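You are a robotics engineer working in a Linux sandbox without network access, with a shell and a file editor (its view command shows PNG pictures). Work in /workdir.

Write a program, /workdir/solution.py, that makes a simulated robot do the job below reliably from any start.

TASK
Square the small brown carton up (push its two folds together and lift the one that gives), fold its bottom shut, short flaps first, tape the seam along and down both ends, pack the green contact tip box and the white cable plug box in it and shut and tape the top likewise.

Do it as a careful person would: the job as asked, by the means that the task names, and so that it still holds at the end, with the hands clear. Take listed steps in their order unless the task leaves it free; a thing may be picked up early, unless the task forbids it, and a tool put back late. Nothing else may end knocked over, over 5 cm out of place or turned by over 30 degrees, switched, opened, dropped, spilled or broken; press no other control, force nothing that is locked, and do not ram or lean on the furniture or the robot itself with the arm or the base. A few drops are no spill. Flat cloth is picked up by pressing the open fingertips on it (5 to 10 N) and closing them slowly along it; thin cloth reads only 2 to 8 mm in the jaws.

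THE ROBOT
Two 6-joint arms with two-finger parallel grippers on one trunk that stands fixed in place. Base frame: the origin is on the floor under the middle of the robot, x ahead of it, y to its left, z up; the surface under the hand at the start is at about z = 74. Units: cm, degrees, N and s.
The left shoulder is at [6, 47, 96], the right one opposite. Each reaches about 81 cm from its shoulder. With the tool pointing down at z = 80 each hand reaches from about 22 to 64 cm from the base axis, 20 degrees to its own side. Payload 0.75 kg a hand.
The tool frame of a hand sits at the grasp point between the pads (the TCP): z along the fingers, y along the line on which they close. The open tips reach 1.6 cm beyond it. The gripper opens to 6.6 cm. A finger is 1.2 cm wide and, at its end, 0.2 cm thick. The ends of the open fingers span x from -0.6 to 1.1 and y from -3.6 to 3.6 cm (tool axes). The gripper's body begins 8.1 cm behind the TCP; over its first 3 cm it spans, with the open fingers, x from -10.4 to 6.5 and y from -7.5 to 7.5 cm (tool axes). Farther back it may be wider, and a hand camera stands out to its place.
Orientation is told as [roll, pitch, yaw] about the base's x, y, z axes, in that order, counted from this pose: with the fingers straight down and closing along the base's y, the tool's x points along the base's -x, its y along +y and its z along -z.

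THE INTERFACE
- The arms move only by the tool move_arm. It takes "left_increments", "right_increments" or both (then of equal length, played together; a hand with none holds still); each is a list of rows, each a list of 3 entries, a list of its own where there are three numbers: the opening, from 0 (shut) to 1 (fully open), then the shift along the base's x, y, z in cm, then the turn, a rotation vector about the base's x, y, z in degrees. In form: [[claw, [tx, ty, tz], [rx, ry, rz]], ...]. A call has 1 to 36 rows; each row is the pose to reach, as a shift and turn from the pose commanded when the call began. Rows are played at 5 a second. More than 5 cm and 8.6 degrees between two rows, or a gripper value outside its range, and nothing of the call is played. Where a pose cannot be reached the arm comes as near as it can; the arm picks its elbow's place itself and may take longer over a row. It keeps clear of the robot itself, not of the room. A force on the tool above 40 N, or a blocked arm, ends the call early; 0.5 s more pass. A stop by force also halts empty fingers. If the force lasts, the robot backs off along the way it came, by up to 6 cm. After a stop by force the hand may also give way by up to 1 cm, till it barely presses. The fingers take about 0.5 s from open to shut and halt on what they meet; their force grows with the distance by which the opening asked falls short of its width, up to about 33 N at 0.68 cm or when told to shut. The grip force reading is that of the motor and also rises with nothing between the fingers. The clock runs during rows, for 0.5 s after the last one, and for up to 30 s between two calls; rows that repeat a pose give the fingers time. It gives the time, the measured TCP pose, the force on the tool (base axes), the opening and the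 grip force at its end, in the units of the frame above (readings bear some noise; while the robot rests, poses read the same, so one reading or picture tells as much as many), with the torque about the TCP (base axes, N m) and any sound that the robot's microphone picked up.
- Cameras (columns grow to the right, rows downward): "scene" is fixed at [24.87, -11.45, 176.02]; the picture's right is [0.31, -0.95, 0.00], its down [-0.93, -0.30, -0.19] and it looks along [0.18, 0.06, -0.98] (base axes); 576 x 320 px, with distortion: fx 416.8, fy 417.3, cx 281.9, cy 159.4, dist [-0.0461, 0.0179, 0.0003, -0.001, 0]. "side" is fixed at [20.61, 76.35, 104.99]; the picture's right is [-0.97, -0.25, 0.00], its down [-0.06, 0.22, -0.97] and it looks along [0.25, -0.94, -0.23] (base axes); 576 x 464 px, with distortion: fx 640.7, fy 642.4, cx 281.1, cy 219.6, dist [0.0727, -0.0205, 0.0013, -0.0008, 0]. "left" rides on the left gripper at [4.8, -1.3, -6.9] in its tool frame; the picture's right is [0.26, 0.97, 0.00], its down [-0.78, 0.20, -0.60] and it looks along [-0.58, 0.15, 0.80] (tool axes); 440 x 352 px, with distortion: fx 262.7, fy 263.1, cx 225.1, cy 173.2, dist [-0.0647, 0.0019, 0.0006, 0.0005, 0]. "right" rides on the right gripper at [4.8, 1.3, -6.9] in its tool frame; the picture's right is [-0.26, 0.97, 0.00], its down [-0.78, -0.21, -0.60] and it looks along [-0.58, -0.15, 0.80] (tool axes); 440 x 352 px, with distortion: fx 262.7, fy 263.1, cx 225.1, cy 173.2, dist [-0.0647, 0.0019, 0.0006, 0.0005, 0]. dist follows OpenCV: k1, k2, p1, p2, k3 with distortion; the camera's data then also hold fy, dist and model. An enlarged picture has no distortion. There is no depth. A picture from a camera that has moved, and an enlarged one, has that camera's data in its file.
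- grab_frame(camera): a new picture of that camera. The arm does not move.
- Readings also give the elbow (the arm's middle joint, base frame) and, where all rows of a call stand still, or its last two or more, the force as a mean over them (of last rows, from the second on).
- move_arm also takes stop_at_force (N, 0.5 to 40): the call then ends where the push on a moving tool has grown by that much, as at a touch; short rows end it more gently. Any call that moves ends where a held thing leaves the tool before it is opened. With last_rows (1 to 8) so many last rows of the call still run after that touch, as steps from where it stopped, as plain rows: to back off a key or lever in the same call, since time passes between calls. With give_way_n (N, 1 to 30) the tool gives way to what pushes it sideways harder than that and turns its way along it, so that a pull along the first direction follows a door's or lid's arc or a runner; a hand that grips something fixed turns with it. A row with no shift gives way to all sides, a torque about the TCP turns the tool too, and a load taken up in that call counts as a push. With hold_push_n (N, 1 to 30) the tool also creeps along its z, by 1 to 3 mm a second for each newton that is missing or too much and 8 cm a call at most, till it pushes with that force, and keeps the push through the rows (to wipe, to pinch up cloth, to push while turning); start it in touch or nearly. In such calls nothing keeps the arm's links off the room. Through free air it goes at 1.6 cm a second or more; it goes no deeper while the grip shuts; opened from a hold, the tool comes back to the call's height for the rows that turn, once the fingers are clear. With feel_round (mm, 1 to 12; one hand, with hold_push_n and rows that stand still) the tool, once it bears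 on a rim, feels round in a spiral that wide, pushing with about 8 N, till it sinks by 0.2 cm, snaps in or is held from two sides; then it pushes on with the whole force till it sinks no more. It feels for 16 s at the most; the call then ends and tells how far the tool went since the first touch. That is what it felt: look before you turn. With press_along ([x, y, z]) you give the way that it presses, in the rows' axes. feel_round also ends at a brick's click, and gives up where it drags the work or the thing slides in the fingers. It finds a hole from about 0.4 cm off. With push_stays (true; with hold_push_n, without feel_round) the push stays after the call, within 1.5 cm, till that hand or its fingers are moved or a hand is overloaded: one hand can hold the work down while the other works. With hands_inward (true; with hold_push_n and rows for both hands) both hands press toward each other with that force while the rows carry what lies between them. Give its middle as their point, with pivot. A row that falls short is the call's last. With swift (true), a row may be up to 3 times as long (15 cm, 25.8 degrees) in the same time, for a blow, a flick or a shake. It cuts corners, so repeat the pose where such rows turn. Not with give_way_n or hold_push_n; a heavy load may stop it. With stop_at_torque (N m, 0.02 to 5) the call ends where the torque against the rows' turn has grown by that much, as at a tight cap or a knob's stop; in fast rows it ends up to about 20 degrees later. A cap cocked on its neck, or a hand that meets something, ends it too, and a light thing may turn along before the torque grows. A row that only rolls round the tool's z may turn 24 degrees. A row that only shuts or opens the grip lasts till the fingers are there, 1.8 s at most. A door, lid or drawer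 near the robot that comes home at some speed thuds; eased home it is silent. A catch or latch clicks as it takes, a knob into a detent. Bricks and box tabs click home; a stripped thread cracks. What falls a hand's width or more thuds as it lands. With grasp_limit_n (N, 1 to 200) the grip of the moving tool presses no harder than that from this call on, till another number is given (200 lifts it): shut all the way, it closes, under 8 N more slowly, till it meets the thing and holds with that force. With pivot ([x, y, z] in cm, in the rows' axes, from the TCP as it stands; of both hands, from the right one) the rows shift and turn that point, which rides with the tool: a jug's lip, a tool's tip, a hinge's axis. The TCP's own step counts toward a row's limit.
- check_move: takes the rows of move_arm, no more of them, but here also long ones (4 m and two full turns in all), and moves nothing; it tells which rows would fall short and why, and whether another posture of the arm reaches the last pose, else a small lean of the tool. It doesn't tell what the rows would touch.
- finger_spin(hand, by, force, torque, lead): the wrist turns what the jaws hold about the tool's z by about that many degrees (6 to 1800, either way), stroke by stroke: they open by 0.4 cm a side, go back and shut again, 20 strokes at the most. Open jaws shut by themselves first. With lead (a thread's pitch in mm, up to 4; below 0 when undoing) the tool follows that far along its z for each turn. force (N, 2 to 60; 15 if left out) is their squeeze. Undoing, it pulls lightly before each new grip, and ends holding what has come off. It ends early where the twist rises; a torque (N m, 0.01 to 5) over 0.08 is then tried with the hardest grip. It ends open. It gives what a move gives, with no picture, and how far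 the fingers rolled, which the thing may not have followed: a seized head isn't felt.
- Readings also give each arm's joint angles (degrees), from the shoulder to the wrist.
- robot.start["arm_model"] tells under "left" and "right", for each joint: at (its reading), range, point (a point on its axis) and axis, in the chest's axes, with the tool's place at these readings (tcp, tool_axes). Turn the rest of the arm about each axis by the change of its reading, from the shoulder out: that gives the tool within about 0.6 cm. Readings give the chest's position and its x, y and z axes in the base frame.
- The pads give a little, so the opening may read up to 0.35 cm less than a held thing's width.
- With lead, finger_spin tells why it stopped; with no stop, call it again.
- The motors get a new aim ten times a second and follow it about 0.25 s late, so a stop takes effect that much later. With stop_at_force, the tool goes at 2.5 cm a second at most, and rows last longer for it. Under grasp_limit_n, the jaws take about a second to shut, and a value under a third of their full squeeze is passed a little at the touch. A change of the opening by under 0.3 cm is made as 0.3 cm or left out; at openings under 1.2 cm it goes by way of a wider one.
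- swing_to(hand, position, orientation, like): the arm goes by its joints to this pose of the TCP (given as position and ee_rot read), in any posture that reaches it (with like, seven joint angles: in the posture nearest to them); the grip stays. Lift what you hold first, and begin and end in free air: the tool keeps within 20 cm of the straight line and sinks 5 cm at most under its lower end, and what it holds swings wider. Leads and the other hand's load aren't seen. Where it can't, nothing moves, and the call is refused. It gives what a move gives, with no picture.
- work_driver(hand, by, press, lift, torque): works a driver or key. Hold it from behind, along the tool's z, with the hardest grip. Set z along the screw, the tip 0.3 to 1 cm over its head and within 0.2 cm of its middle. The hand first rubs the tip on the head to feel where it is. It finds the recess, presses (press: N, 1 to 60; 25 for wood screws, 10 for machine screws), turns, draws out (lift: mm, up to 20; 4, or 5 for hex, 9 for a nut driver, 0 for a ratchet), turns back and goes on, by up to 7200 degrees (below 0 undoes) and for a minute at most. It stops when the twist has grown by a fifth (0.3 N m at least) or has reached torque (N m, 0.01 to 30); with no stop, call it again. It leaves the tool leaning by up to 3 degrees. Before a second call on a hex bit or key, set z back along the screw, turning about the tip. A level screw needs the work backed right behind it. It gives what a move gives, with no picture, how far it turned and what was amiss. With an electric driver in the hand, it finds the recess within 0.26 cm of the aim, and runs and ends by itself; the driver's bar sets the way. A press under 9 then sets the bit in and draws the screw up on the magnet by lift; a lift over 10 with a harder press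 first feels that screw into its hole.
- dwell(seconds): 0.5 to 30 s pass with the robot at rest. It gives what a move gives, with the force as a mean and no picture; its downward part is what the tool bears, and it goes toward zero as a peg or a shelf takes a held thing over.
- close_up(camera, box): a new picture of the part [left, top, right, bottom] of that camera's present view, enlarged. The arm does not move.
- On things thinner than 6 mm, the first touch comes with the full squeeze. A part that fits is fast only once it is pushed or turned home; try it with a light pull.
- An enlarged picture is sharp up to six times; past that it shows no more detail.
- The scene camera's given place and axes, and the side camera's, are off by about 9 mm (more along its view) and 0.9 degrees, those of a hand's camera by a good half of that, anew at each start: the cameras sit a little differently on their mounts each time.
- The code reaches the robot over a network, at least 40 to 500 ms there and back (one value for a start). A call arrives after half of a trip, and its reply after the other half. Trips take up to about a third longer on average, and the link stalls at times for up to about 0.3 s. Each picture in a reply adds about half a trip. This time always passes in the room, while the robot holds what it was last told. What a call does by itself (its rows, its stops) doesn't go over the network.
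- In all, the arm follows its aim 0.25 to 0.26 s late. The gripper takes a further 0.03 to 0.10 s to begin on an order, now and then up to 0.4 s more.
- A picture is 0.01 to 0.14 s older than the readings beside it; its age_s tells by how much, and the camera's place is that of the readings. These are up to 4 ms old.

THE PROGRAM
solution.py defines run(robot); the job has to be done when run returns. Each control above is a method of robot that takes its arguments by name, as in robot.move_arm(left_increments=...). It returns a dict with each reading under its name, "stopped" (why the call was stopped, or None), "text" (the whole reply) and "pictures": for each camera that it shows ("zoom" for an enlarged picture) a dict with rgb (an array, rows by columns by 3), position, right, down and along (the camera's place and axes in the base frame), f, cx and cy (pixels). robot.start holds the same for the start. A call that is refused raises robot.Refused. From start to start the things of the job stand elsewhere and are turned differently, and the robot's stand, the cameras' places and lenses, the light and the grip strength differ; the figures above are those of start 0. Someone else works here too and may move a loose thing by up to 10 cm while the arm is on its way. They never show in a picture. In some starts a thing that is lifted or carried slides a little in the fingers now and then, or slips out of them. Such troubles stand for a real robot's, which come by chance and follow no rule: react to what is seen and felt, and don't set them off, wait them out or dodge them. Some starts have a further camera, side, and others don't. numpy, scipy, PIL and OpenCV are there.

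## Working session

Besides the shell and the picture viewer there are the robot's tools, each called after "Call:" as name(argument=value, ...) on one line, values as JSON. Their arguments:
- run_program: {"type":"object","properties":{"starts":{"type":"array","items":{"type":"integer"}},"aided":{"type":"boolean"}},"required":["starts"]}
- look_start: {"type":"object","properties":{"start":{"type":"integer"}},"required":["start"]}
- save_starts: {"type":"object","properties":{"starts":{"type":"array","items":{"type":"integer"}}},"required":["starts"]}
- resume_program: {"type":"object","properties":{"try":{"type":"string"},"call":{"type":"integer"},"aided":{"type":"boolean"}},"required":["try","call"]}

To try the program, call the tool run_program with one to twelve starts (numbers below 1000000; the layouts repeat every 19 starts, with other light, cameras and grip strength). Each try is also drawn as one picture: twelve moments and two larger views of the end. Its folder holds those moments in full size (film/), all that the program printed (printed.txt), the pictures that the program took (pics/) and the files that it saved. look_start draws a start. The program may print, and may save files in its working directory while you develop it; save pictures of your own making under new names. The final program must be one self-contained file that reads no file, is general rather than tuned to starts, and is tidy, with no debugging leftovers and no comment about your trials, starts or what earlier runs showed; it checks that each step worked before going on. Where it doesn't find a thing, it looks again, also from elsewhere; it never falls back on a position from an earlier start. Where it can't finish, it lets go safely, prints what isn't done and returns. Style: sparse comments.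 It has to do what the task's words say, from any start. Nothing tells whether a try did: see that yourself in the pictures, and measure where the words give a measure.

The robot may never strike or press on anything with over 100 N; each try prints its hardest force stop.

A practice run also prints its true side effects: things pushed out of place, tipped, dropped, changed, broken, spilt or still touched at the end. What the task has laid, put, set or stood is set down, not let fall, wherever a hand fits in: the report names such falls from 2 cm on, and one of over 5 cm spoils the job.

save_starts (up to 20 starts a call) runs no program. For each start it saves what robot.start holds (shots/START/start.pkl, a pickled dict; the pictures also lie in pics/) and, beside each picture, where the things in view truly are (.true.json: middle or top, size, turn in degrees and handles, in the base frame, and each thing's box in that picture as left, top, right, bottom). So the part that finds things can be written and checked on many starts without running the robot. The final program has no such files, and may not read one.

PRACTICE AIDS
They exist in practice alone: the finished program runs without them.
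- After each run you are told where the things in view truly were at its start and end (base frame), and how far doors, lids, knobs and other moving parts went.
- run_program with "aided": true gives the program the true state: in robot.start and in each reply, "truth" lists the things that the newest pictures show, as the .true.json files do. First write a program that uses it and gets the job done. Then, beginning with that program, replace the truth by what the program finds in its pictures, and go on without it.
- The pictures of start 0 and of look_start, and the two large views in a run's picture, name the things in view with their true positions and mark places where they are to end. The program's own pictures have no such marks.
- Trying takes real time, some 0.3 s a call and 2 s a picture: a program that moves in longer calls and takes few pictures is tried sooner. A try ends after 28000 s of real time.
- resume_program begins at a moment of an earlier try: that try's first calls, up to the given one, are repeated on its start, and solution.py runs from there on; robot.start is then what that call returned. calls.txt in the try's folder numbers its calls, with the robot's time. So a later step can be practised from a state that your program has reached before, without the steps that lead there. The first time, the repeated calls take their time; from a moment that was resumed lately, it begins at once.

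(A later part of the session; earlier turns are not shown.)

```bash
cd /workdir; cat src/a_*.py src/b_*.py
```

```text
"""Erect a flat carton, shut and tape its bottom, pack two boxes in it, shut and tape its top.

Units are cm, degrees and N, in the robot's base frame.
"""
import re
from collections import namedtuple
from contextlib import contextmanager, suppress
from copy import copy
from functools import cached_property
from itertools import groupby, product

import cv2
import numpy as np
from scipy.optimize import least_squares, minimize
from scipy.spatial.transform import Rotation

X, Y, Z = np.eye(3)
DOWN = np.diag([-1.0, 1.0, -1.0])
TABLE = 74.0
PLATFORM = np.array([18.0, 62.0, 83.3])  # front, side and top of the plate that the arms stand on
TIP, OPEN = 1.6, 6.6
BOARD = 0.35

Pose = namedtuple("Pose", "p R opening q", defaults=[None, None])


class Trouble(Exception):
    """A step did not work."""


@contextmanager
def carrying_on():
    """For a step that is tried again if it does not work."""
    try:
        yield
    except Trouble as trouble:
        print(f"Trying again: {trouble}.")
        log("  RETRY", trouble, '>'.join(f.name for f in traceback.extract_tb(trouble.__traceback__)[1:]))


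def vec(*values):
    return np.array(values, float)


def unit(v):
    return np.asarray(v, float) / np.linalg.norm(v)


def sin(angle):
    return np.sin(np.radians(angle))


def cos(angle):
    return np.cos(np.radians(angle))


def wrap(angle, period=360):
    return (angle + period / 2) % period - period / 2


def heading(angle):
    return vec(cos(angle), sin(angle), 0)


def bearing(v):
    return np.degrees(np.arctan2(v[1], v[0]))


def rot(axis, angle):
    return cv2.Rodrigues(unit(axis) * np.radians(angle))[0]


def from_rotvec(v):
    return cv2.Rodrigues(np.radians(np.asarray(v, float)))[0]


def to_rotvec(R):
    return np.degrees(Rotation.from_matrix(R).as_rotvec())


def aim(azimuth, lean, roll=0):
    """Fingers leaning from straight down toward azimuth; at roll 0 the bracket is on that side."""
    return rot(Z, azimuth) @ rot(Y, -lean) @ DOWN @ rot(Z, roll)


def by_tip(tip, R, opening=None):
    return Pose(tip - TIP * R[:, 2], R, opening)


def by_corner(corner, R, opening=None):
    """Pose with the lower corner of the leaning fingertips at a point."""
    return Pose(corner - R @ vec(1.1, 0, TIP), R, opening)


def shifted(pose, shift, opening=None):
    return Pose(pose.p + shift, pose.R, opening)


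def backed(pose, distance, opening=None):
    return shifted(pose, -distance * pose.R[:, 2], opening)


def steps_between(a, b, speed, turn):
    most = max(np.linalg.norm(b.p - a.p) / speed, np.linalg.norm(to_rotvec(b.R @ a.R.T)) / turn)
    return max(1, int(np.ceil(most - 1e-6)))


def between(a, b, steps):
    turn = to_rotvec(b.R @ a.R.T)
    return [Pose(a.p + (b.p - a.p) * t, from_rotvec(turn * t) @ a.R, b.opening)
            for t in np.arange(1, steps) / steps] + [b]


# ---------------------------------------------------------------- arms

LIMITS = vec([-130, 130], [-104, 70], [2, 162], [-175, 175], [-105, 126], [-175, 175])
UPPER_ARM, FOREARM, WRIST = vec(5.955, 0, 30), 30.0, 20.0
FLANGE = rot(Y, -90) @ DOWN
FRICTION = vec(0.25, 0.95, 0.62, 0.37, 0.42, 0.37)  # degrees that a moving joint trails by
COMPLIANCE = vec(0.31, 0.55, 0.3, 0.78, 0.5, 1.5)  # degrees per N m
SAG = (3.8 * Z, vec(0, 0, -12))
# Outline of the gripper in its tool frame: tips, rail, camera, bracket, motor.
OUTLINE = vec([0, 3.6, 1.6], [0, -3.6, 1.6], [0, 7.5, -8.5], [0, -7.5, -8.5], [0, 7.5, -11],
              [0, -7.5, -11], [6.5, 0, -7], [-10.4, 0, -8.5], [-10.4, 0, -13], [3, 0, -20], [-3, 0, -20])


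def leeway(q):
    """How far joints are from their limits and from the straight wrist."""
    return min((q - LIMITS[:, 0]).min(), (LIMITS[:, 1] - q).min(), 1.5 * (abs(q[4]) - 6))


class Hand:
    """One arm. Poses and joints are the true ones; only `reading` and `command` are the motors'."""

    def __init__(self, name, readings):
        self.name = name
        self.side = 1 if name == "right" else -1
        self.shoulder = vec(*readings["chest position"]) + readings["arm_model"][name]["point"][1]
        self.offsets, self.bias = np.zeros(6), np.zeros(6)
        self.opening, self.push, self.interrupted = OPEN, None, None
        self.free()
        self.read(readings)
        self.lose_command(self.reading)

    def take(self, thing, weight, centre, solid=OUTLINE):
        """Allow from now on for a thing in the fingers, told in the tool's frame."""
        self.busy, self.holds, self.load, self.outline = True, thing, (weight * Z, centre), np.vstack([OUTLINE, solid])

    def free(self):
        self.busy, self.holds, self.load, self.outline = False, None, None, OUTLINE

    def read(self, readings):
        turn = Rotation.from_euler("xyz", readings[self.name + "_ee_rot"], degrees=True)
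        self.reading = Pose(vec(*readings[self.name + "_position"]), turn.as_matrix() @ DOWN)
        self.motors = np.delete(vec(*readings[self.name + "_joint angles"]), 2)
        self.width, self.force = readings[self.name + "_grip_width"], vec(*readings[self.name + "_ft_force"])

    @property
    def at(self):
        return self.pose_of(self.motors + self.offsets)

    def lose_command(self, guess):
        """The robot has set its commanded pose itself, somewhere near the guess."""
        self.command, self.in_step = guess, False
        self.restart()

    def restart(self):
        """Plan the next move from where the hand is, not from where it was meant to be."""
        self.goal, self.q = self.at, self.motors + self.offsets
        asked = self.solve(self.command, self.motors)
        lag = 0 if asked is None else asked - self.motors - self.bias - self.give(self.q)
        self.lag = np.clip(lag / FRICTION, -1, 1)

    def chain(self, q):
        base = rot(Z, self.side * q[0])
        elbow = self.shoulder + base @ rot(Y, q[1]) @ UPPER_ARM
        forearm = base @ rot(Y, q[1] + q[2] - 90)
        wrist = elbow + FOREARM * forearm[:, 0]
        rolled = forearm @ rot(X, self.side * q[3])
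        R = rolled @ rot(Y, q[4]) @ rot(X, self.side * q[5]) @ FLANGE
        axes = [self.side * Z, base[:, 1], base[:, 1], self.side * forearm[:, 0], rolled[:, 1], self.side * R[:, 2]]
        points = [self.shoulder, self.shoulder, elbow, wrist, wrist, wrist]
        return Pose(wrist + WRIST * R[:, 2], R), np.array(axes), np.array(points)

    def pose_of(self, q):
        return self.chain(q)[0]

    def stretch(self, pose):
        return np.linalg.norm(pose.p - WRIST * pose.R[:, 2] - self.shoulder)

    def off_platform(self, pose):
        points = pose.p + self.outline @ pose.R.T
        points[:, 1] = np.abs(points[:, 1])
        return (points - PLATFORM).max(axis=1).min()

    def postures(self, pose):
        """The joints for a pose, with the wrist bent one way and the other."""
        d = pose.p - WRIST * pose.R[:, 2] - self.shoulder
        length, upper = np.linalg.norm(d), np.linalg.norm(UPPER_ARM)
        if length > upper + FOREARM - 0.05:
            return []
        rise = np.arctan2(d[2], np.hypot(d[0], d[1]))
        up = rise + np.arccos((upper ** 2 + length ** 2 - FOREARM ** 2) / (2 * upper * length))
        down = rise - np.arccos((FOREARM ** 2 + length ** 2 - upper ** 2) / (2 * FOREARM * length))
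        q2 = 90 - np.degrees(up + np.arctan2(UPPER_ARM[0], UPPER_ARM[2]))
        q3 = 90 - np.degrees(down) - q2
        M = (rot(Z, bearing(d)) @ rot(Y, q2 + q3 - 90)).T @ pose.R @ FLANGE.T
        q5 = np.degrees(np.arccos(np.clip(M[0, 0], -1, 1)))
        q1, q4, q6 = self.side * vec(bearing(d), bearing([-M[2, 0], M[1, 0]]), bearing([M[0, 2], M[0, 1]]))
        return [vec(q1, q2, q3, q4, q5, q6), vec(q1, q2, q3, wrap(q4 + 180), -q5, wrap(q6 + 180))]

    def solve(self, pose, near):
        """The joints for a pose, with the wrist bent the same way as in `near`; None if it is too far."""
        options = self.postures(pose)
        return near + wrap(options[int(near[4] < 0)] - near) if options else None

    def plan(self, path):
        """The leeway that a path leaves, and the posture to begin it in."""
        poses = [path[0]] + [p for a, b in zip(path, path[1:]) for p in between(a, b, steps_between(a, b, 3, 6))]
        reach = 8 * min(min(60.3 - self.stretch(pose), self.off_platform(pose) - 1.7) for pose in poses)
        if reach < 0:
            return reach, None
        options = []
        for first in self.postures(path[0]):
            worst, q = min(reach, 25), first
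            for pose in poses:
                q = self.solve(pose, q)
                worst = min(worst, leeway(q))
            options.append((worst, first))
        return max(options, key=lambda option: min(option[0], 12) + 4 * (option[1][4] * self.q[4] > 0))

    def choose(self, paths, enough=10):
        """The first of the paths that suits the arm well, or else the one that suits it best."""
        best, best_margin = None, 0
        for path in paths:
            margin = self.plan(path)[0]
            if margin > enough:
                return path
            if margin > best_margin:
                best, best_margin = path, margin
        if best is None:
            raise Trouble(f"the {self.name} hand cannot reach its work")
        return best

    def lowest(self, pose):
        return pose.p[2] + (self.outline @ pose.R[2]).min()

    def lift(self, q, floor):
        """Postures that go straight up, as far as reach and wrist allow, till the hand is above a height."""
        way, pose = [q], self.pose_of(q)
        while self.lowest(pose) < floor - 0.1:
            pose = shifted(pose, min(floor - self.lowest(pose), 3.5) * Z)
            while self.stretch(pose) > 60.2:
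                pose = shifted(pose, unit((self.shoulder - pose.p + WRIST * pose.R[:, 2]) * vec(1, 1, 0)) / 4)
            q = self.solve(pose, way[-1])
            if leeway(q) < min(leeway(way[-1]), 9) or abs(q[3] - way[-1][3]) > 15:
                q[3:] = way[-1][3:]
            way.append(q)
            pose = self.pose_of(q)
        return way

    def route(self, q, floor, opening=None):
        """Up to the floor, over by the joints, and down to a posture."""
        up, down = self.lift(self.q, floor), self.lift(q, floor)[::-1]
        steps = int(np.abs((down[0] - up[-1]) * vec(1, 1, 1, 0.8, 0.8, 0.6)).max() / 3.5) + 1
        over = np.linspace(up[-1], down[0], steps + 1)[1:-1]
        for joints in over:
            while self.lowest(self.pose_of(joints)) < floor - 1:
                joints[1] -= 0.5
        return ([self.pose_of(joints)._replace(q=joints) for joints in up[1:]]
                + [self.pose_of(joints)._replace(opening=opening, q=joints) for joints in (*over, *down, q, q)])

    def leg(self, target, steps):
        if target.q is None:
            return between(self.goal, target, steps)
        return [self.pose_of(q)._replace(opening=target.opening, q=q) for q in np.linspace(self.q, target.q, steps + 1)[1:]]

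    def torques(self, q, force, point):
        pose, axes, points = self.chain(q)
        return (np.cross(pose.p + pose.R @ point - points, force) * axes).sum(axis=1) / 100

    def give(self, q, push=None):
        loads = [load for load in (SAG, self.load, push) if load is not None]
        return COMPLIANCE * sum(self.torques(q, *load) for load in loads)

    def advance(self, pose, push):
        """Take the pose as the goal; returns the command that allows for the joints' friction and give."""
        q = self.solve(pose, self.q) if pose.q is None else pose.q
        if q is None:
            raise Trouble(f"the {self.name} hand cannot reach {np.round(pose.p)}")
        self.lag = np.clip(self.lag + (q - self.q) / 0.12, -1, 1)
        self.goal, self.q, self.push, self.interrupted = Pose(pose.p, pose.R), q, push, None
        if pose.opening is not None:
            self.opening = pose.opening
        asked = q - self.offsets + self.bias + FRICTION * self.lag + self.give(q, push)
        return self.pose_of(asked)._replace(opening=self.opening)


class Arms:
    def __init__(self, robot):
        self.robot = robot
        self.left, self.right = Hand("left", robot.start), Hand("right", robot.start)
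        self.rips = 0

    def call(self, control, **arguments):
        try:
            reply = getattr(self.robot, control)(**arguments)
        except self.robot.Refused as refusal:
            raise Trouble(f"the robot refused a move ({refusal})") from None
        self.left.read(reply)
        self.right.read(reply)
        self.rips += sum(line.count("rip") for line in reply["text"].splitlines() if line.startswith("heard"))
        return reply

    def rows_for(self, paths, speed, turn, push):
        """Commands for each hand, and for each row the number of the pose that it leads to."""
        rows, numbers = {hand: [hand.command] for hand in paths}, []
        for number in range(max(map(len, paths.values()))):
            targets = {hand: path[min(number, len(path) - 1)] for hand, path in paths.items()}
            steps = max(steps_between(hand.goal, target, speed, turn) for hand, target in targets.items())
            legs = {hand: hand.leg(target, steps) for hand, target in targets.items()}
            for step in range(steps):
                commands = {hand: hand.advance(leg[step], push.get(hand)) for hand, leg in legs.items()}
                parts = max(steps_between(rows[hand][-1], row, 4.8, 8.3) for hand, row in commands.items())
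                for hand, row in commands.items():
                    rows[hand] += between(rows[hand][-1], row, parts)
                numbers += [number] * parts
        return {hand: row[1:] for hand, row in rows.items()}, numbers

    def play(self, rows):
        """One call. If it is cut short harmlessly, returns its last row and whether that row is done with."""
        before = {hand: (hand.reading, hand.width) for hand in (self.left, self.right)}
        reply = self.call("move_arm", **{hand.name + "_increments": [
            [min(row.opening / OPEN, 1), (row.p - hand.command.p).tolist(), to_rotvec(row.R @ hand.command.R.T).tolist()]
            for row in rows[hand]] for hand in rows})
        short = re.search(r"(\w+) hand out of reach.*?row (\d+).*?short by ([\d.]+)", reply["text"])
        if reply["stopped"]:
            for hand, (reading, _) in before.items():
                if hand.busy and (hand not in rows or f"({hand.name} hand" not in reply["stopped"]):
                    hand.interrupted = hand.goal
                hand.lose_command(hand.reading if hand in rows else reading)
            for hand, (_, width) in before.items():
                if hand.opening == 0 and hand.width < width / 2 - 0.02:
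                    hand.free()
                    raise Trouble("a thing slipped out of the fingers")
            if "left the tool" not in reply["stopped"]:
                raise Trouble("the arm was stopped: " + reply["stopped"])
            return int((re.findall(r"row (\d+)", reply["stopped"]) or [1])[0]) - 1, False
        last = int(short[2]) - 1 if short else -1
        for hand in rows:
            hand.command = rows[hand][last]
            if short:
                hand.lose_command(hand.command if hand.name != short[1] or float(short[3]) < 1 else hand.reading)
        return (last, True) if short else None

    def move(self, paths, speed=2.5, turn=5.5, push=None):
        """Lead hands through their lists of poses in step, allowing for the forces that they are to push with."""
        paths = {hand: [path] if isinstance(path, Pose) else path for hand, path in paths.items()}
        push = dict(push or {})
        for _ in range(8):
            for hand in (self.left, self.right):
                # A stop of one arm also takes the other's push away.
                if hand.interrupted and hand not in paths:
                    paths[hand], push[hand] = [hand.interrupted], hand.push
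            rows, numbers = self.rows_for(paths, speed, turn, push)
            for first in range(0, len(numbers), 36):
                cut = self.play({hand: rows[hand][first:first + 36] for hand in paths})
                if cut:
                    break
            else:
                return
            done = numbers[first + cut[0]] + cut[1]
            if done > numbers[-1]:
                return
            paths = {hand: path[min(done, len(path) - 1):] for hand, path in paths.items()}
        raise Trouble("the arm cannot follow its path")

    def press(self, poses, push=None, speed=1.2):
        self.move({hand: [pose] * 2 for hand, pose in poses.items()}, speed, push=push)

    def bear_down(self, hand, pose, reading):
        """Press the fingertips down, harder by degrees, till the force reads so much."""
        for force in range(2, 14, 2):
            self.move({hand: [pose] * 2}, 0.8, push={hand: (-force * Z, TIP * Z)})
            if hand.force[2] > reading:
                return

    def settle(self, *hands, within=0.2):
        """Work off what the hands miss their goals by. For free air only."""
        for _ in range(2):
            off = [hand for hand in hands if np.linalg.norm(hand.at.p - hand.goal.p) > within]
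            if not off:
                return
            for hand in off:
                miss = np.clip(hand.q - hand.motors - hand.offsets, -1.5, 1.5)
                hand.bias, hand.q = hand.bias + miss, hand.q - miss
            self.move({hand: [hand.goal] * 2 for hand in off})

    def grip(self, hand, opening):
        self.move({hand: [hand.goal._replace(opening=opening)] * 4})
        return hand.width

    def swing(self, hand, q):
        """Go by the robot's own joint move, after which the commanded pose is known exactly."""
        pose = hand.pose_of(q - hand.offsets + hand.give(q))
        angles = Rotation.from_matrix(pose.R @ DOWN.T).as_euler("xyz", degrees=True)
        reply = self.call("swing_to", hand=hand.name, position=pose.p.tolist(), orientation=angles.tolist(),
                          like=np.insert(q - hand.offsets, 2, 0).tolist())
        if reply["stopped"]:
            hand.lose_command(hand.reading)
        else:
            hand.command, hand.in_step = pose, True
            hand.restart()

    def flip_wrist(self, hand, q, floor):
        """Plain moves do not get through the straight wrist, so swing through it, high up at the robot's side."""
        straight = vec(0, -30, 100, (hand.q[3] + q[3]) / 2, 14 * np.sign(hand.q[4]), (hand.q[5] + q[5]) / 2)
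        self.move({hand: hand.route(straight, floor)}, 4, 7.5)
        self.swing(hand, straight * vec(1, 1, 1, 1, -1, 1))

    def travel(self, paths, floor):
        """Bring hands to the beginning of their paths, in postures that suit all of the path."""
        routes = {}
        for hand, path in paths.items():
            path = [path] if isinstance(path, Pose) else path
            if np.abs(hand.motors + hand.offsets - hand.q).max() > 20:
                hand.restart()
            q = hand.plan(path)[1]
            if q is None:
                raise Trouble(f"the {hand.name} hand cannot reach {np.round(path[0].p)}")
            if q[4] * hand.q[4] < 0:
                self.flip_wrist(hand, q, floor)
            routes[hand], hand.bias = hand.route(q, floor, path[0].opening), np.zeros(6)
        if routes:
            self.move(routes, 4, 7.5)
        for hand, route in routes.items():
            if not hand.in_step:
                with suppress(Trouble):
                    self.swing(hand, route[-1].q)
```

```bash
cd /workdir; cat src/c_*.py
```

```text
# ---------------------------------------------------------------- seeing

PER_CM = 3
MAP = np.dstack(np.meshgrid(np.arange(10, 85, 1 / PER_CM), np.arange(-95, 55, 1 / PER_CM), 0, indexing="ij"))


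def block(x, y, z):
    return vec(*[(i, j, k) for i in x for j in y for k in z])


def drum(radius, z):
    return vec(*[radius * heading(angle) + k * Z for angle in range(0, 360, 15) for k in z])


def footprint(solids, border=0.0, origin=MAP[0, 0], shape=MAP.shape[:2]):
    """Mask on the map of convex solids seen from above."""
    mask = np.zeros(shape, np.uint8)
    for corners in solids:
        pixels = (corners - origin)[:, 1::-1] * PER_CM * 16
        cv2.fillConvexPoly(mask, cv2.convexHull(pixels.astype(np.int32)), 1, shift=4)
    return cv2.distanceTransform(1 - mask, cv2.DIST_L2, 3) <= border * PER_CM


def stencil(solids, border=0.0):
    """Footprint about the origin, to be slid over the map."""
    reach = int(np.linalg.norm(np.vstack(solids)[:, :2], axis=1).max() + border + 1)
    return footprint(solids, border, vec(-reach, -reach, 0), (2 * reach * PER_CM + 1,) * 2)


def share(mask, shape):
    """For each place on the map, how much of the stencil the mask covers."""
    return cv2.filter2D(mask.astype(np.float32), -1, (shape / shape.sum()).astype(np.float32), borderType=cv2.BORDER_CONSTANT)


class View:
    """A picture and the place of the camera that took it."""

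    def __init__(self, picture):
        self.rgb = picture["rgb"]
        self.axes = np.column_stack([picture[k] for k in ("right", "down", "along")])
        self.position = vec(*picture["position"])
        self.focal = vec(picture["f"], picture.get("fy") or picture["f"])
        self.middle = vec(picture["cx"], picture["cy"])
        self.bend = np.zeros(5) if picture.get("dist") is None else vec(*picture["dist"])
        self.size = self.rgb.shape[1::-1]

    @cached_property
    def colours(self):
        return Colours(self.rgb)

    def moved(self, R, position):
        view = copy(self)
        view.axes, view.position = R @ self.axes, position
        return view

    def slopes_of(self, points):
        local = (points - self.position) @ self.axes
        return local[..., :2] / np.maximum(local[..., 2:], 1)

    def slopes_at(self, pixels):
        flat = (pixels - self.middle) / self.focal
        return cv2.undistortPoints(flat.reshape(-1, 1, 2), np.eye(3), self.bend).reshape(flat.shape)

    def project(self, points):
        flat = self.slopes_of(points)
        r2 = np.minimum((flat ** 2).sum(axis=-1, keepdims=True), 2)
        return self.middle + self.focal * flat * (1 + self.bend[0] * r2 + self.bend[1] * r2 ** 2)

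    def scale(self, point):
        return self.focal[0] / max((point - self.position) @ self.axes[:, 2], 1)

    def from_above(self, height):
        """Colours of the picture, laid out on the map at this height."""
        return Colours(sample(self.rgb, self.project(MAP + height * Z)))

    def fill(self, solids):
        """Mask of convex solids, each given by its corners."""
        mask = np.zeros(self.size[::-1], np.uint8)
        for corners in solids:
            cv2.fillConvexPoly(mask, cv2.convexHull((self.project(corners) * 16).astype(np.int32)), 1, shift=4)
        return mask > 0

    def agreement(self, thing, place):
        """Grows with how much of a thing's colour its outline takes in, and falls with the bare table in it."""
        inside = self.fill(thing.at(place))
        return int(getattr(self.colours, thing.colour)[inside].sum()) - 3 * int(self.colours.blue[inside].sum())

    def match(self, solids, rays):
        """For each ray, the two corners (numbered through all solids) of the outline's nearest side that faces its way."""
        gaps, ends, first = [], [], 0
        for corners in solids:
            seen = self.slopes_of(corners)
            hull = cv2.convexHull(seen.astype(np.float32), returnPoints=False)[:, 0]
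            sides = np.column_stack([hull, np.roll(hull, -1)])
            normals = (seen[sides[:, 1]] - seen[hull])[:, ::-1] * vec(1, -1)
            normals /= np.linalg.norm(normals, axis=1, keepdims=True)
            outside = rays[:, :2] @ normals.T - (seen[hull] * normals).sum(axis=1)
            facing = outside - (rays[:, 2:] @ normals.T < 0.1)
            gaps.append(np.where(outside.max(axis=1) < 0.002, facing.max(axis=1), outside.max(axis=1)))
            ends.append(first + sides[facing.argmax(axis=1)])
            first += len(corners)
        return np.array(ends)[np.argmin(gaps, axis=0), np.arange(len(rays))]

    def misses(self, solids, rays, ends):
        """How far the rays pass outside their sides of the outline, in units of what can be expected."""
        corners = np.vstack(solids)
        a, b = self.slopes_of(corners)[ends.T]
        normals = (b - a)[:, ::-1] * vec(1, -1)
        depth = np.linalg.norm(corners[ends].mean(axis=1) - self.position, axis=1)
        return ((rays[:, :2] - a) * normals).sum(axis=1) / np.linalg.norm(normals, axis=1) / np.hypot(0.6 / self.focal[0], 0.08 / depth)

    def rim(self, thing, solids, slack):
        """Rays to where a thing, near these solids, borders on its backdrop, each with its outward way."""
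        scale = self.scale(solids[0].mean(axis=0))
        core, middle = self.fill(solids), self.project(np.vstack(solids).mean(axis=0))
        near = cv2.distanceTransform((~core).astype(np.uint8), cv2.DIST_L2, 3) < slack * scale
        parts = [part for part in blobs(closed(getattr(self.colours, thing.colour) & near, 5))
                 if (part & core).sum() > 0.1 * part.sum() > 0.6 * scale ** 2]
        steps = np.linspace(-4, 4, 17)
        found = [np.zeros((0, 4))]
        for part in parts:
            line = max(cv2.findContours(part.astype(np.uint8), cv2.RETR_EXTERNAL, cv2.CHAIN_APPROX_NONE)[0], key=len)
            line = line[:, 0].astype(float)
            out = (np.roll(line, -4, axis=0) - np.roll(line, 4, axis=0))[:, ::-1] * vec(-1, 1)
            out /= np.linalg.norm(out, axis=1, keepdims=True) + 1e-9
            across = line[:, None] + steps[:, None] * out[:, None]
            hues = sample(self.colours.hue, across)
            contrast = np.median(self.colours.hue[part], axis=0) - hues[:, -1]
            share = np.einsum("nsc,nc->ns", hues - hues[:, -1:], contrast) / ((contrast ** 2).sum(axis=1)[:, None] + 1e-9)
            crossing = np.clip(2 * np.maximum.accumulate(share[:, ::-1], axis=1) - 0.5, 0, 1).sum(axis=1) / 2
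            clear = sample(getattr(self.colours, thing.backdrop).astype(np.float32), across[:, -1:])[:, 0] > 0.9
            outer = ((line - middle) * out).sum(axis=1) > 0
            rays = np.hstack([self.slopes_at(line + (crossing - 4.25)[:, None] * out), out])
            found.append(rays[clear & outer & (crossing > 1) & (crossing < 7.5)])
        found = np.vstack(found)
        return found[::max(4, int(1.5 * scale))] if len(found) > 15 else found[:0]


def sample(image, pixels):
    return cv2.remap(image, pixels.astype(np.float32), None, cv2.INTER_LINEAR)


class Colours:
    """Masks of the colours, with the light balanced on the blue table top."""

    def __init__(self, rgb):
        smooth = cv2.GaussianBlur(rgb.astype(np.float32), (0, 0), 0.8)
        r, g, b = cv2.split(smooth)
        table = smooth[(b > 1.35 * r + 8) & (b > 1.1 * g) & (b < 1.6 * g)]
        if len(table) > 1000:
            smooth *= np.float32([89, 120, 156]) / np.median(table, axis=0)
            r, g, b = cv2.split(smooth)
        self.warmth = warmth = (r - b) / (r + b + 20)
        self.redness = redness = (r - g) / (r + g + 20)
        self.hue = smooth / (r + g + b + 10)[..., None]
        self.light = np.maximum(np.maximum(r, g), b)
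        self.green = (g - np.maximum(r, b)) / (g + 20) > 0.08
        self.blue = (warmth < -0.13) & (b > g) & (b > 55)
        self.red = (redness > 0.18) & (g - b < 0.22 * (r - g))
        self.fiery = self.red | ((warmth > 0.37) & (redness > 0.1))
        self.warm = (warmth > 0.15) & (redness > 0.06)
        glaring = (warmth > 0.085) & (redness > -0.01) & (self.light > 215)
        self.brown = (glaring | (warmth > 0.13) & (redness > 0.03)) & (warmth < 0.4) & (r > 55) & ~self.red
        self.plain = self.blue | ((warmth < np.where(self.light > 240, 0.02, 0.085)) & (self.light > 100))
        self.white = (np.abs(warmth) < 0.1) & (self.light > 150) & ~self.green


def blobs(mask, clean=3):
    """Masks of the connected parts, largest first."""
    mask = cv2.morphologyEx(mask.astype(np.uint8), cv2.MORPH_OPEN, np.ones((clean, clean), np.uint8))
    _, labels, stats, _ = cv2.connectedComponentsWithStats(mask)
    return [labels == 1 + i for i in np.argsort(-stats[1:, cv2.CC_STAT_AREA])[:20]]


def closed(mask, size):
    disc = cv2.getStructuringElement(cv2.MORPH_ELLIPSE, (size, size))
    return cv2.morphologyEx(mask.astype(np.uint8), cv2.MORPH_CLOSE, disc) > 0


def on_table(place, height=0.0):
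    return vec(place[0], place[1], TABLE + height)


class Thing:
    """Something made of convex solids. Its place is x, y and yaw, then any angles that its shape has."""
    backdrop, least_fit, tolerance = "blue", 0.7, 0.2

    def __init__(self, name, colour, *solids):
        self.name, self.colour, self.solids = name, colour, solids
        self.size = np.ptp(np.vstack(solids), axis=0)

    def shape(self):
        return self.solids

    def expect(self, guess):
        """Where to begin a fit, and how far off that may be."""
        return guess, vec(3, 3, 12, 12)[:len(guess)]

    def at(self, place):
        return [corners @ rot(Z, place[2]).T + on_table(place) for corners in self.shape(*place[3:])]


class Box(Thing):
    def __init__(self, name, colour, length, width, height):
        super().__init__(name, colour, block((-length / 2, length / 2), (-width / 2, width / 2), (0, height)))

    def roll_over(self):
        self.__init__(self.name, self.colour, *self.size[[0, 2, 1]])


def turned(corners, axis, angle, about):
    return (corners - about) @ rot(axis, angle).T + about


class Sleeve(Thing):
    """The carton lying on a long wall, from flat to square; its place is the middle of that wall."""

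    def shape(self, angle=2):
        bottom, right, left, top, near_fold, far_fold = self.solids
        shift = 17 * vec(cos(angle) - cos(2), 0, sin(angle) - sin(2))
        return (bottom, turned(right, -Y, angle - 2, vec(12.15, 0, BOARD)), turned(left, -Y, angle - 2, vec(-11.95, 0, BOARD)),
                top + shift, near_fold, far_fold + shift)


class Carton(Thing):
    """The standing carton; x runs along it to the robot's right, y across it away from the robot."""
    backdrop, least_fit, tolerance = "plain", 0.6, 0.35

    def expect(self, guess):
        return vec(*guess[:3], 2, *guess[4:]), vec(3, 3, 12, 4, *np.where(guess[4:] % 90, 12, 2.5))

    def shape(self, skew, far, near, left, right):
        top = self.size[2] * Z
        long_flap, short_flap = block((-11.85, 11.85), (8.5, 8.85), (0, 8.5)), block((12, 12.35), (-8.3, 8.3), (0, 8.3))
        flaps = [turned(long_flap, X, far, 8.5 * Y), turned(long_flap, X, near, 8.5 * Y) * vec(1, -1, 1),
                 turned(short_flap, -Y, right, 12 * X), turned(short_flap, -Y, left, 12 * X) * vec(-1, 1, 1)]
        shear = np.eye(3) + sin(skew) * np.outer(Y, X)
        return [self.solids[0] @ shear] + [(flap + top) @ shear for flap in flaps]


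def panel(x, half, z):
    return vec(*[(i, j, h + k) for i, h in zip(x, z) for j in (-half, half) for k in (0, BOARD)])


FLAT = Sleeve("flat carton", "brown",
              panel((-11.65, 12), 13.65, (0, 0)), panel((12.3, 28.7), 13.37, (0, 0.6)),
              panel((-11.7, 4.7), 13.37, (0.3, 0.95)), panel((5, 28.92), 13.73, (0.95, 1)),
              block((-12.07, 0), (-5, 5), (0, 0.67)), block((17, 29.32), (-5, 5), (0.6, 1.35)))
UPTURNED = Carton("carton", "brown", block((-12.35, 12.35), (-8.85, 8.85), (0, 18.65)))
UPRIGHT = Carton("carton", "brown", block((-12.35, 12.35), (-8.85, 8.85), (0, 10.25)))
GREEN_BOX = Box("green contact tip box", "green", 9.92, 4.96, 3.48)
WHITE_BOX = Box("white cable plug box", "white", 12.54, 5.58, 4.5)
GUN = Thing("tape gun", "fiery", drum(5.3, (0.5, 5.3)), block((-18.4, -5.6), (-3.9, -1.7), (1.2, 4.6)))
ROLLER = vec(10.35, -6.1, 3)
HANGING_GUN = Thing("tape gun", "warm", GUN.solids[0], block((-18.4, -5.6), (-3.8, -1.8), (1.6, 4.6)),
                    np.vstack([drum(1.2, (-2.4, 2.3)) + ROLLER, block((3,), (-3,), (0.6, 5.3))]))


class FallenGun(Thing):
    least_fit, tolerance = 0.42, 0.5

    def __init__(self, pitch, roll):
        solids = [corners @ (rot(Y, -pitch) @ rot(X, roll)).T for corners in HANGING_GUN.solids]
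        super().__init__("tape gun", "warm", *(corners - np.vstack(solids)[:, 2].min() * Z for corners in solids))
        self.pitch = pitch


OVERTURNED_GUN = FallenGun(3, 180)
GUNS_ON_EDGE = FallenGun(22, -90), FallenGun(-49, -90), FallenGun(173, -90)
GUNS = GUN, OVERTURNED_GUN, *GUNS_ON_EDGE


def fit_outlines(scene, start, spread, things, slack):
    """Settings for which the outlines of the solids lie on the rims seen.

    scene(settings) gives a list of views and, for each thing, a list of solids.
    Returns the settings, how unsure each is, and the share of the rims that fit.
    """
    def misses(x):
        views, models = scene(x)
        return np.concatenate([(x - start) / spread] + [views[i].misses(models[k], rays, ends[i, k]) for (i, k), rays in rims.items()])

    def weighed(x):
        found = misses(x)
        found[len(x):] *= np.sqrt(1 / (1 + (found[len(x):] / width) ** 2))
        return found

    x, rims = start, {}
    for width in (12, 6, 3, 2, 2):
        views, models = scene(x)
        if width in (12, 3):
            rims = {(i, k): view.rim(thing, model, slack if width == 12 else 1.5)
                    for i, view in enumerate(views) for k, (thing, model) in enumerate(zip(things, models))}
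            rims = {key: rays for key, rays in rims.items() if len(rays)}
        ends = {(i, k): views[i].match(models[k], rays) for (i, k), rays in rims.items()}
        fit = least_squares(weighed, x, max_nfev=8)
        x = fit.x
    fitting = np.abs(misses(x)[len(x):]) < 3
    return x, np.sqrt(np.diag(np.linalg.inv(fit.jac.T @ fit.jac))), fitting.sum() / (len(fitting) + 1)


def spot(view, thing, yaws, shoulder, near, within):
    """Rough place of a thing, where a patch of its colour and shape lies on the table."""
    angles = () if near is None else near[3:]
    height = np.vstack(thing.shape(*angles))[:, 2].max()
    colours = view.from_above(TABLE + max(0.6 * height, height - 2))
    inside = getattr(colours, thing.colour)
    if isinstance(thing, Carton):
        inside = footprint([MAP[part] for part in blobs(closed(inside, 9), 1)])
    best, top = None, 0.55
    for yaw in yaws if not isinstance(thing, Carton) else near[2] + vec(*yaws):
        solids = thing.at((0, 0, yaw, *angles))
        around = stencil(solids, 2.5)
        core = np.pad(stencil(solids), (len(around) - len(stencil(solids))) // 2)
        score = share(inside, core) + share(0.4 * colours.blue - 0.6 * inside, around & ~core)
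        score[np.linalg.norm(MAP[..., :2] - shoulder[:2], axis=2) > 85] = 0
        if near is not None:
            score[np.linalg.norm(MAP[..., :2] - near[:2], axis=2) > within] = 0
        if score.max() > top:
            best, top = vec(*MAP.reshape(-1, 3)[score.argmax()][:2], yaw, *angles), score.max()
    return best


def on_handle(gun, from_end):
    end, root = gun.solids[1].reshape(2, 4, 3).mean(axis=1)
    return end + from_end * unit(root - end)


def gun_likeness(views, gun, place):
    """Area of the gun's colours inside its outline, less that of the bare table."""
    solids, likeness = gun.at(place), 0
    for view in views:
        whole, handle, colours = view.fill(solids), view.fill(solids[1:2]), view.colours
        pixels = int(colours.red[handle].sum()) + int(colours.fiery[whole].sum()) - int(colours.blue[whole].sum())
        likeness += pixels / view.scale(on_table(place, 4)) ** 2
    return likeness


def spot_gun(view, gun):
    """Rough place of the gun if it lies that way, going by its red handle."""
    guesses = []
    for part in blobs(view.colours.red)[:4]:
        ray = view.axes @ vec(*view.slopes_at(np.argwhere(part).mean(axis=0)[::-1]), 1)
        for handle in (on_handle(gun, 3.5), on_handle(gun, 6.5)):
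            point = view.position + ray * (TABLE + handle[2] - view.position[2]) / ray[2]
            guesses += [vec(*(point - rot(Z, yaw) @ handle)[:2], yaw) for yaw in range(-180, 180, 8) if 15 < point[0] < 85]
    best = max(guesses, key=lambda guess: gun_likeness([view], gun, guess), default=None)
    handle = best is not None and view.fill(gun.at(best)[1:2])
    return best if (handle & view.colours.red).sum() > 0.3 * np.sum(handle) else None


class Eyes:
    """The cameras, placed where they truly are."""

    def __init__(self, arms):
        self.arms = arms
        self.corrections = {name: np.zeros(6) for name in ("left", "right", "scene")}
        self.calibrated = False
        self.overhead = "scene", View(arms.robot.start["pictures"]["scene"]), None

    def shoot(self, camera, box=None):
        """A view as the robot reports it, with the joints of the arm that carries the camera."""
        if box is None:
            picture = self.arms.robot.grab_frame(camera=camera)["pictures"][camera]
        else:
            picture = self.arms.robot.close_up(camera=camera, box=box)["pictures"]["zoom"]
        view, hand = View(picture), getattr(self.arms, camera, None)
        if hand is None:
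            return camera, view, None
        tool = hand.reading
        return camera, view.moved(tool.R.T, (view.position - tool.p) @ tool.R), hand.motors

    def place(self, shot):
        camera, view, motors = shot
        correction = self.corrections[camera]
        view = view.moved(from_rotvec(correction[:3]), view.position + correction[3:])
        if motors is None:
            return view
        hand = getattr(self.arms, camera)
        tool = hand.pose_of(motors + hand.offsets)
        return view.moved(tool.R, tool.p + tool.R @ view.position)

    def view(self, camera):
        return self.place(self.shoot(camera))

    def shoot_round(self, solids, border=5.0):
        """An enlarged overhead picture of these solids."""
        whole, corners = self.place(self.overhead), np.vstack(solids)
        pixels = whole.project(corners)
        border *= whole.scale(corners.mean(axis=0))
        low = np.clip(pixels.min(axis=0) - border, 0, vec(*whole.size) - 30)
        high = np.clip(pixels.max(axis=0) + border, low + 30, whole.size)
        return self.shoot("scene", [int(v) for v in (*low, *high)])

    def locate(self, thing, guess, views):
        """Exact place of a thing that lies near the guess, or None."""
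        start, spread = thing.expect(guess)
        place, unsure, fitting = fit_outlines(lambda x: (views, [thing.at(x)]), start, spread, [thing], 3)
        good = fitting > thing.least_fit / (1 if self.calibrated else 2) and unsure[:2].max() < thing.tolerance and unsure[2] < 1.5
        return vec(*place[:4], *guess[4:]) if good and (np.abs(place - start) < 4 * spread)[:4].all() else None

    def calibrate(self, shots, places):
        """Find the joint offsets and camera mounts that explain all outlines of the things at once."""
        def scene(x):
            self.arms.left.offsets, self.arms.right.offsets = x[:6], x[6:12]
            self.corrections = dict(zip(self.corrections, x[12:30].reshape(3, 6)))
            return [self.place(shot) for shot in shots], [thing.at(p) for thing, p in zip(places, x[30:].reshape(-1, 3))]

        spread = np.concatenate([[0.3, 0.25, 0.25, 1, 0.75, 1] * 2, [0.15, 0.15, 0.15, 0.12, 0.12, 0.2] * 2,
                                 [0.25, 0.25, 0.25, 0.25, 0.25, 0.45], [10] * 3 * len(places)])
        x, unsure, fitting = fit_outlines(scene, np.concatenate([np.zeros(30), *places.values()]), spread, list(places), 5)
        scene(x)
        places.update(zip(places, x[30:].reshape(-1, 3)))
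        self.calibrated = fitting > 0.93 and unsure[[0, 1, 2, 3, 4, 6, 7, 8, 9, 10]].max() < 0.2
        return self.calibrated
```

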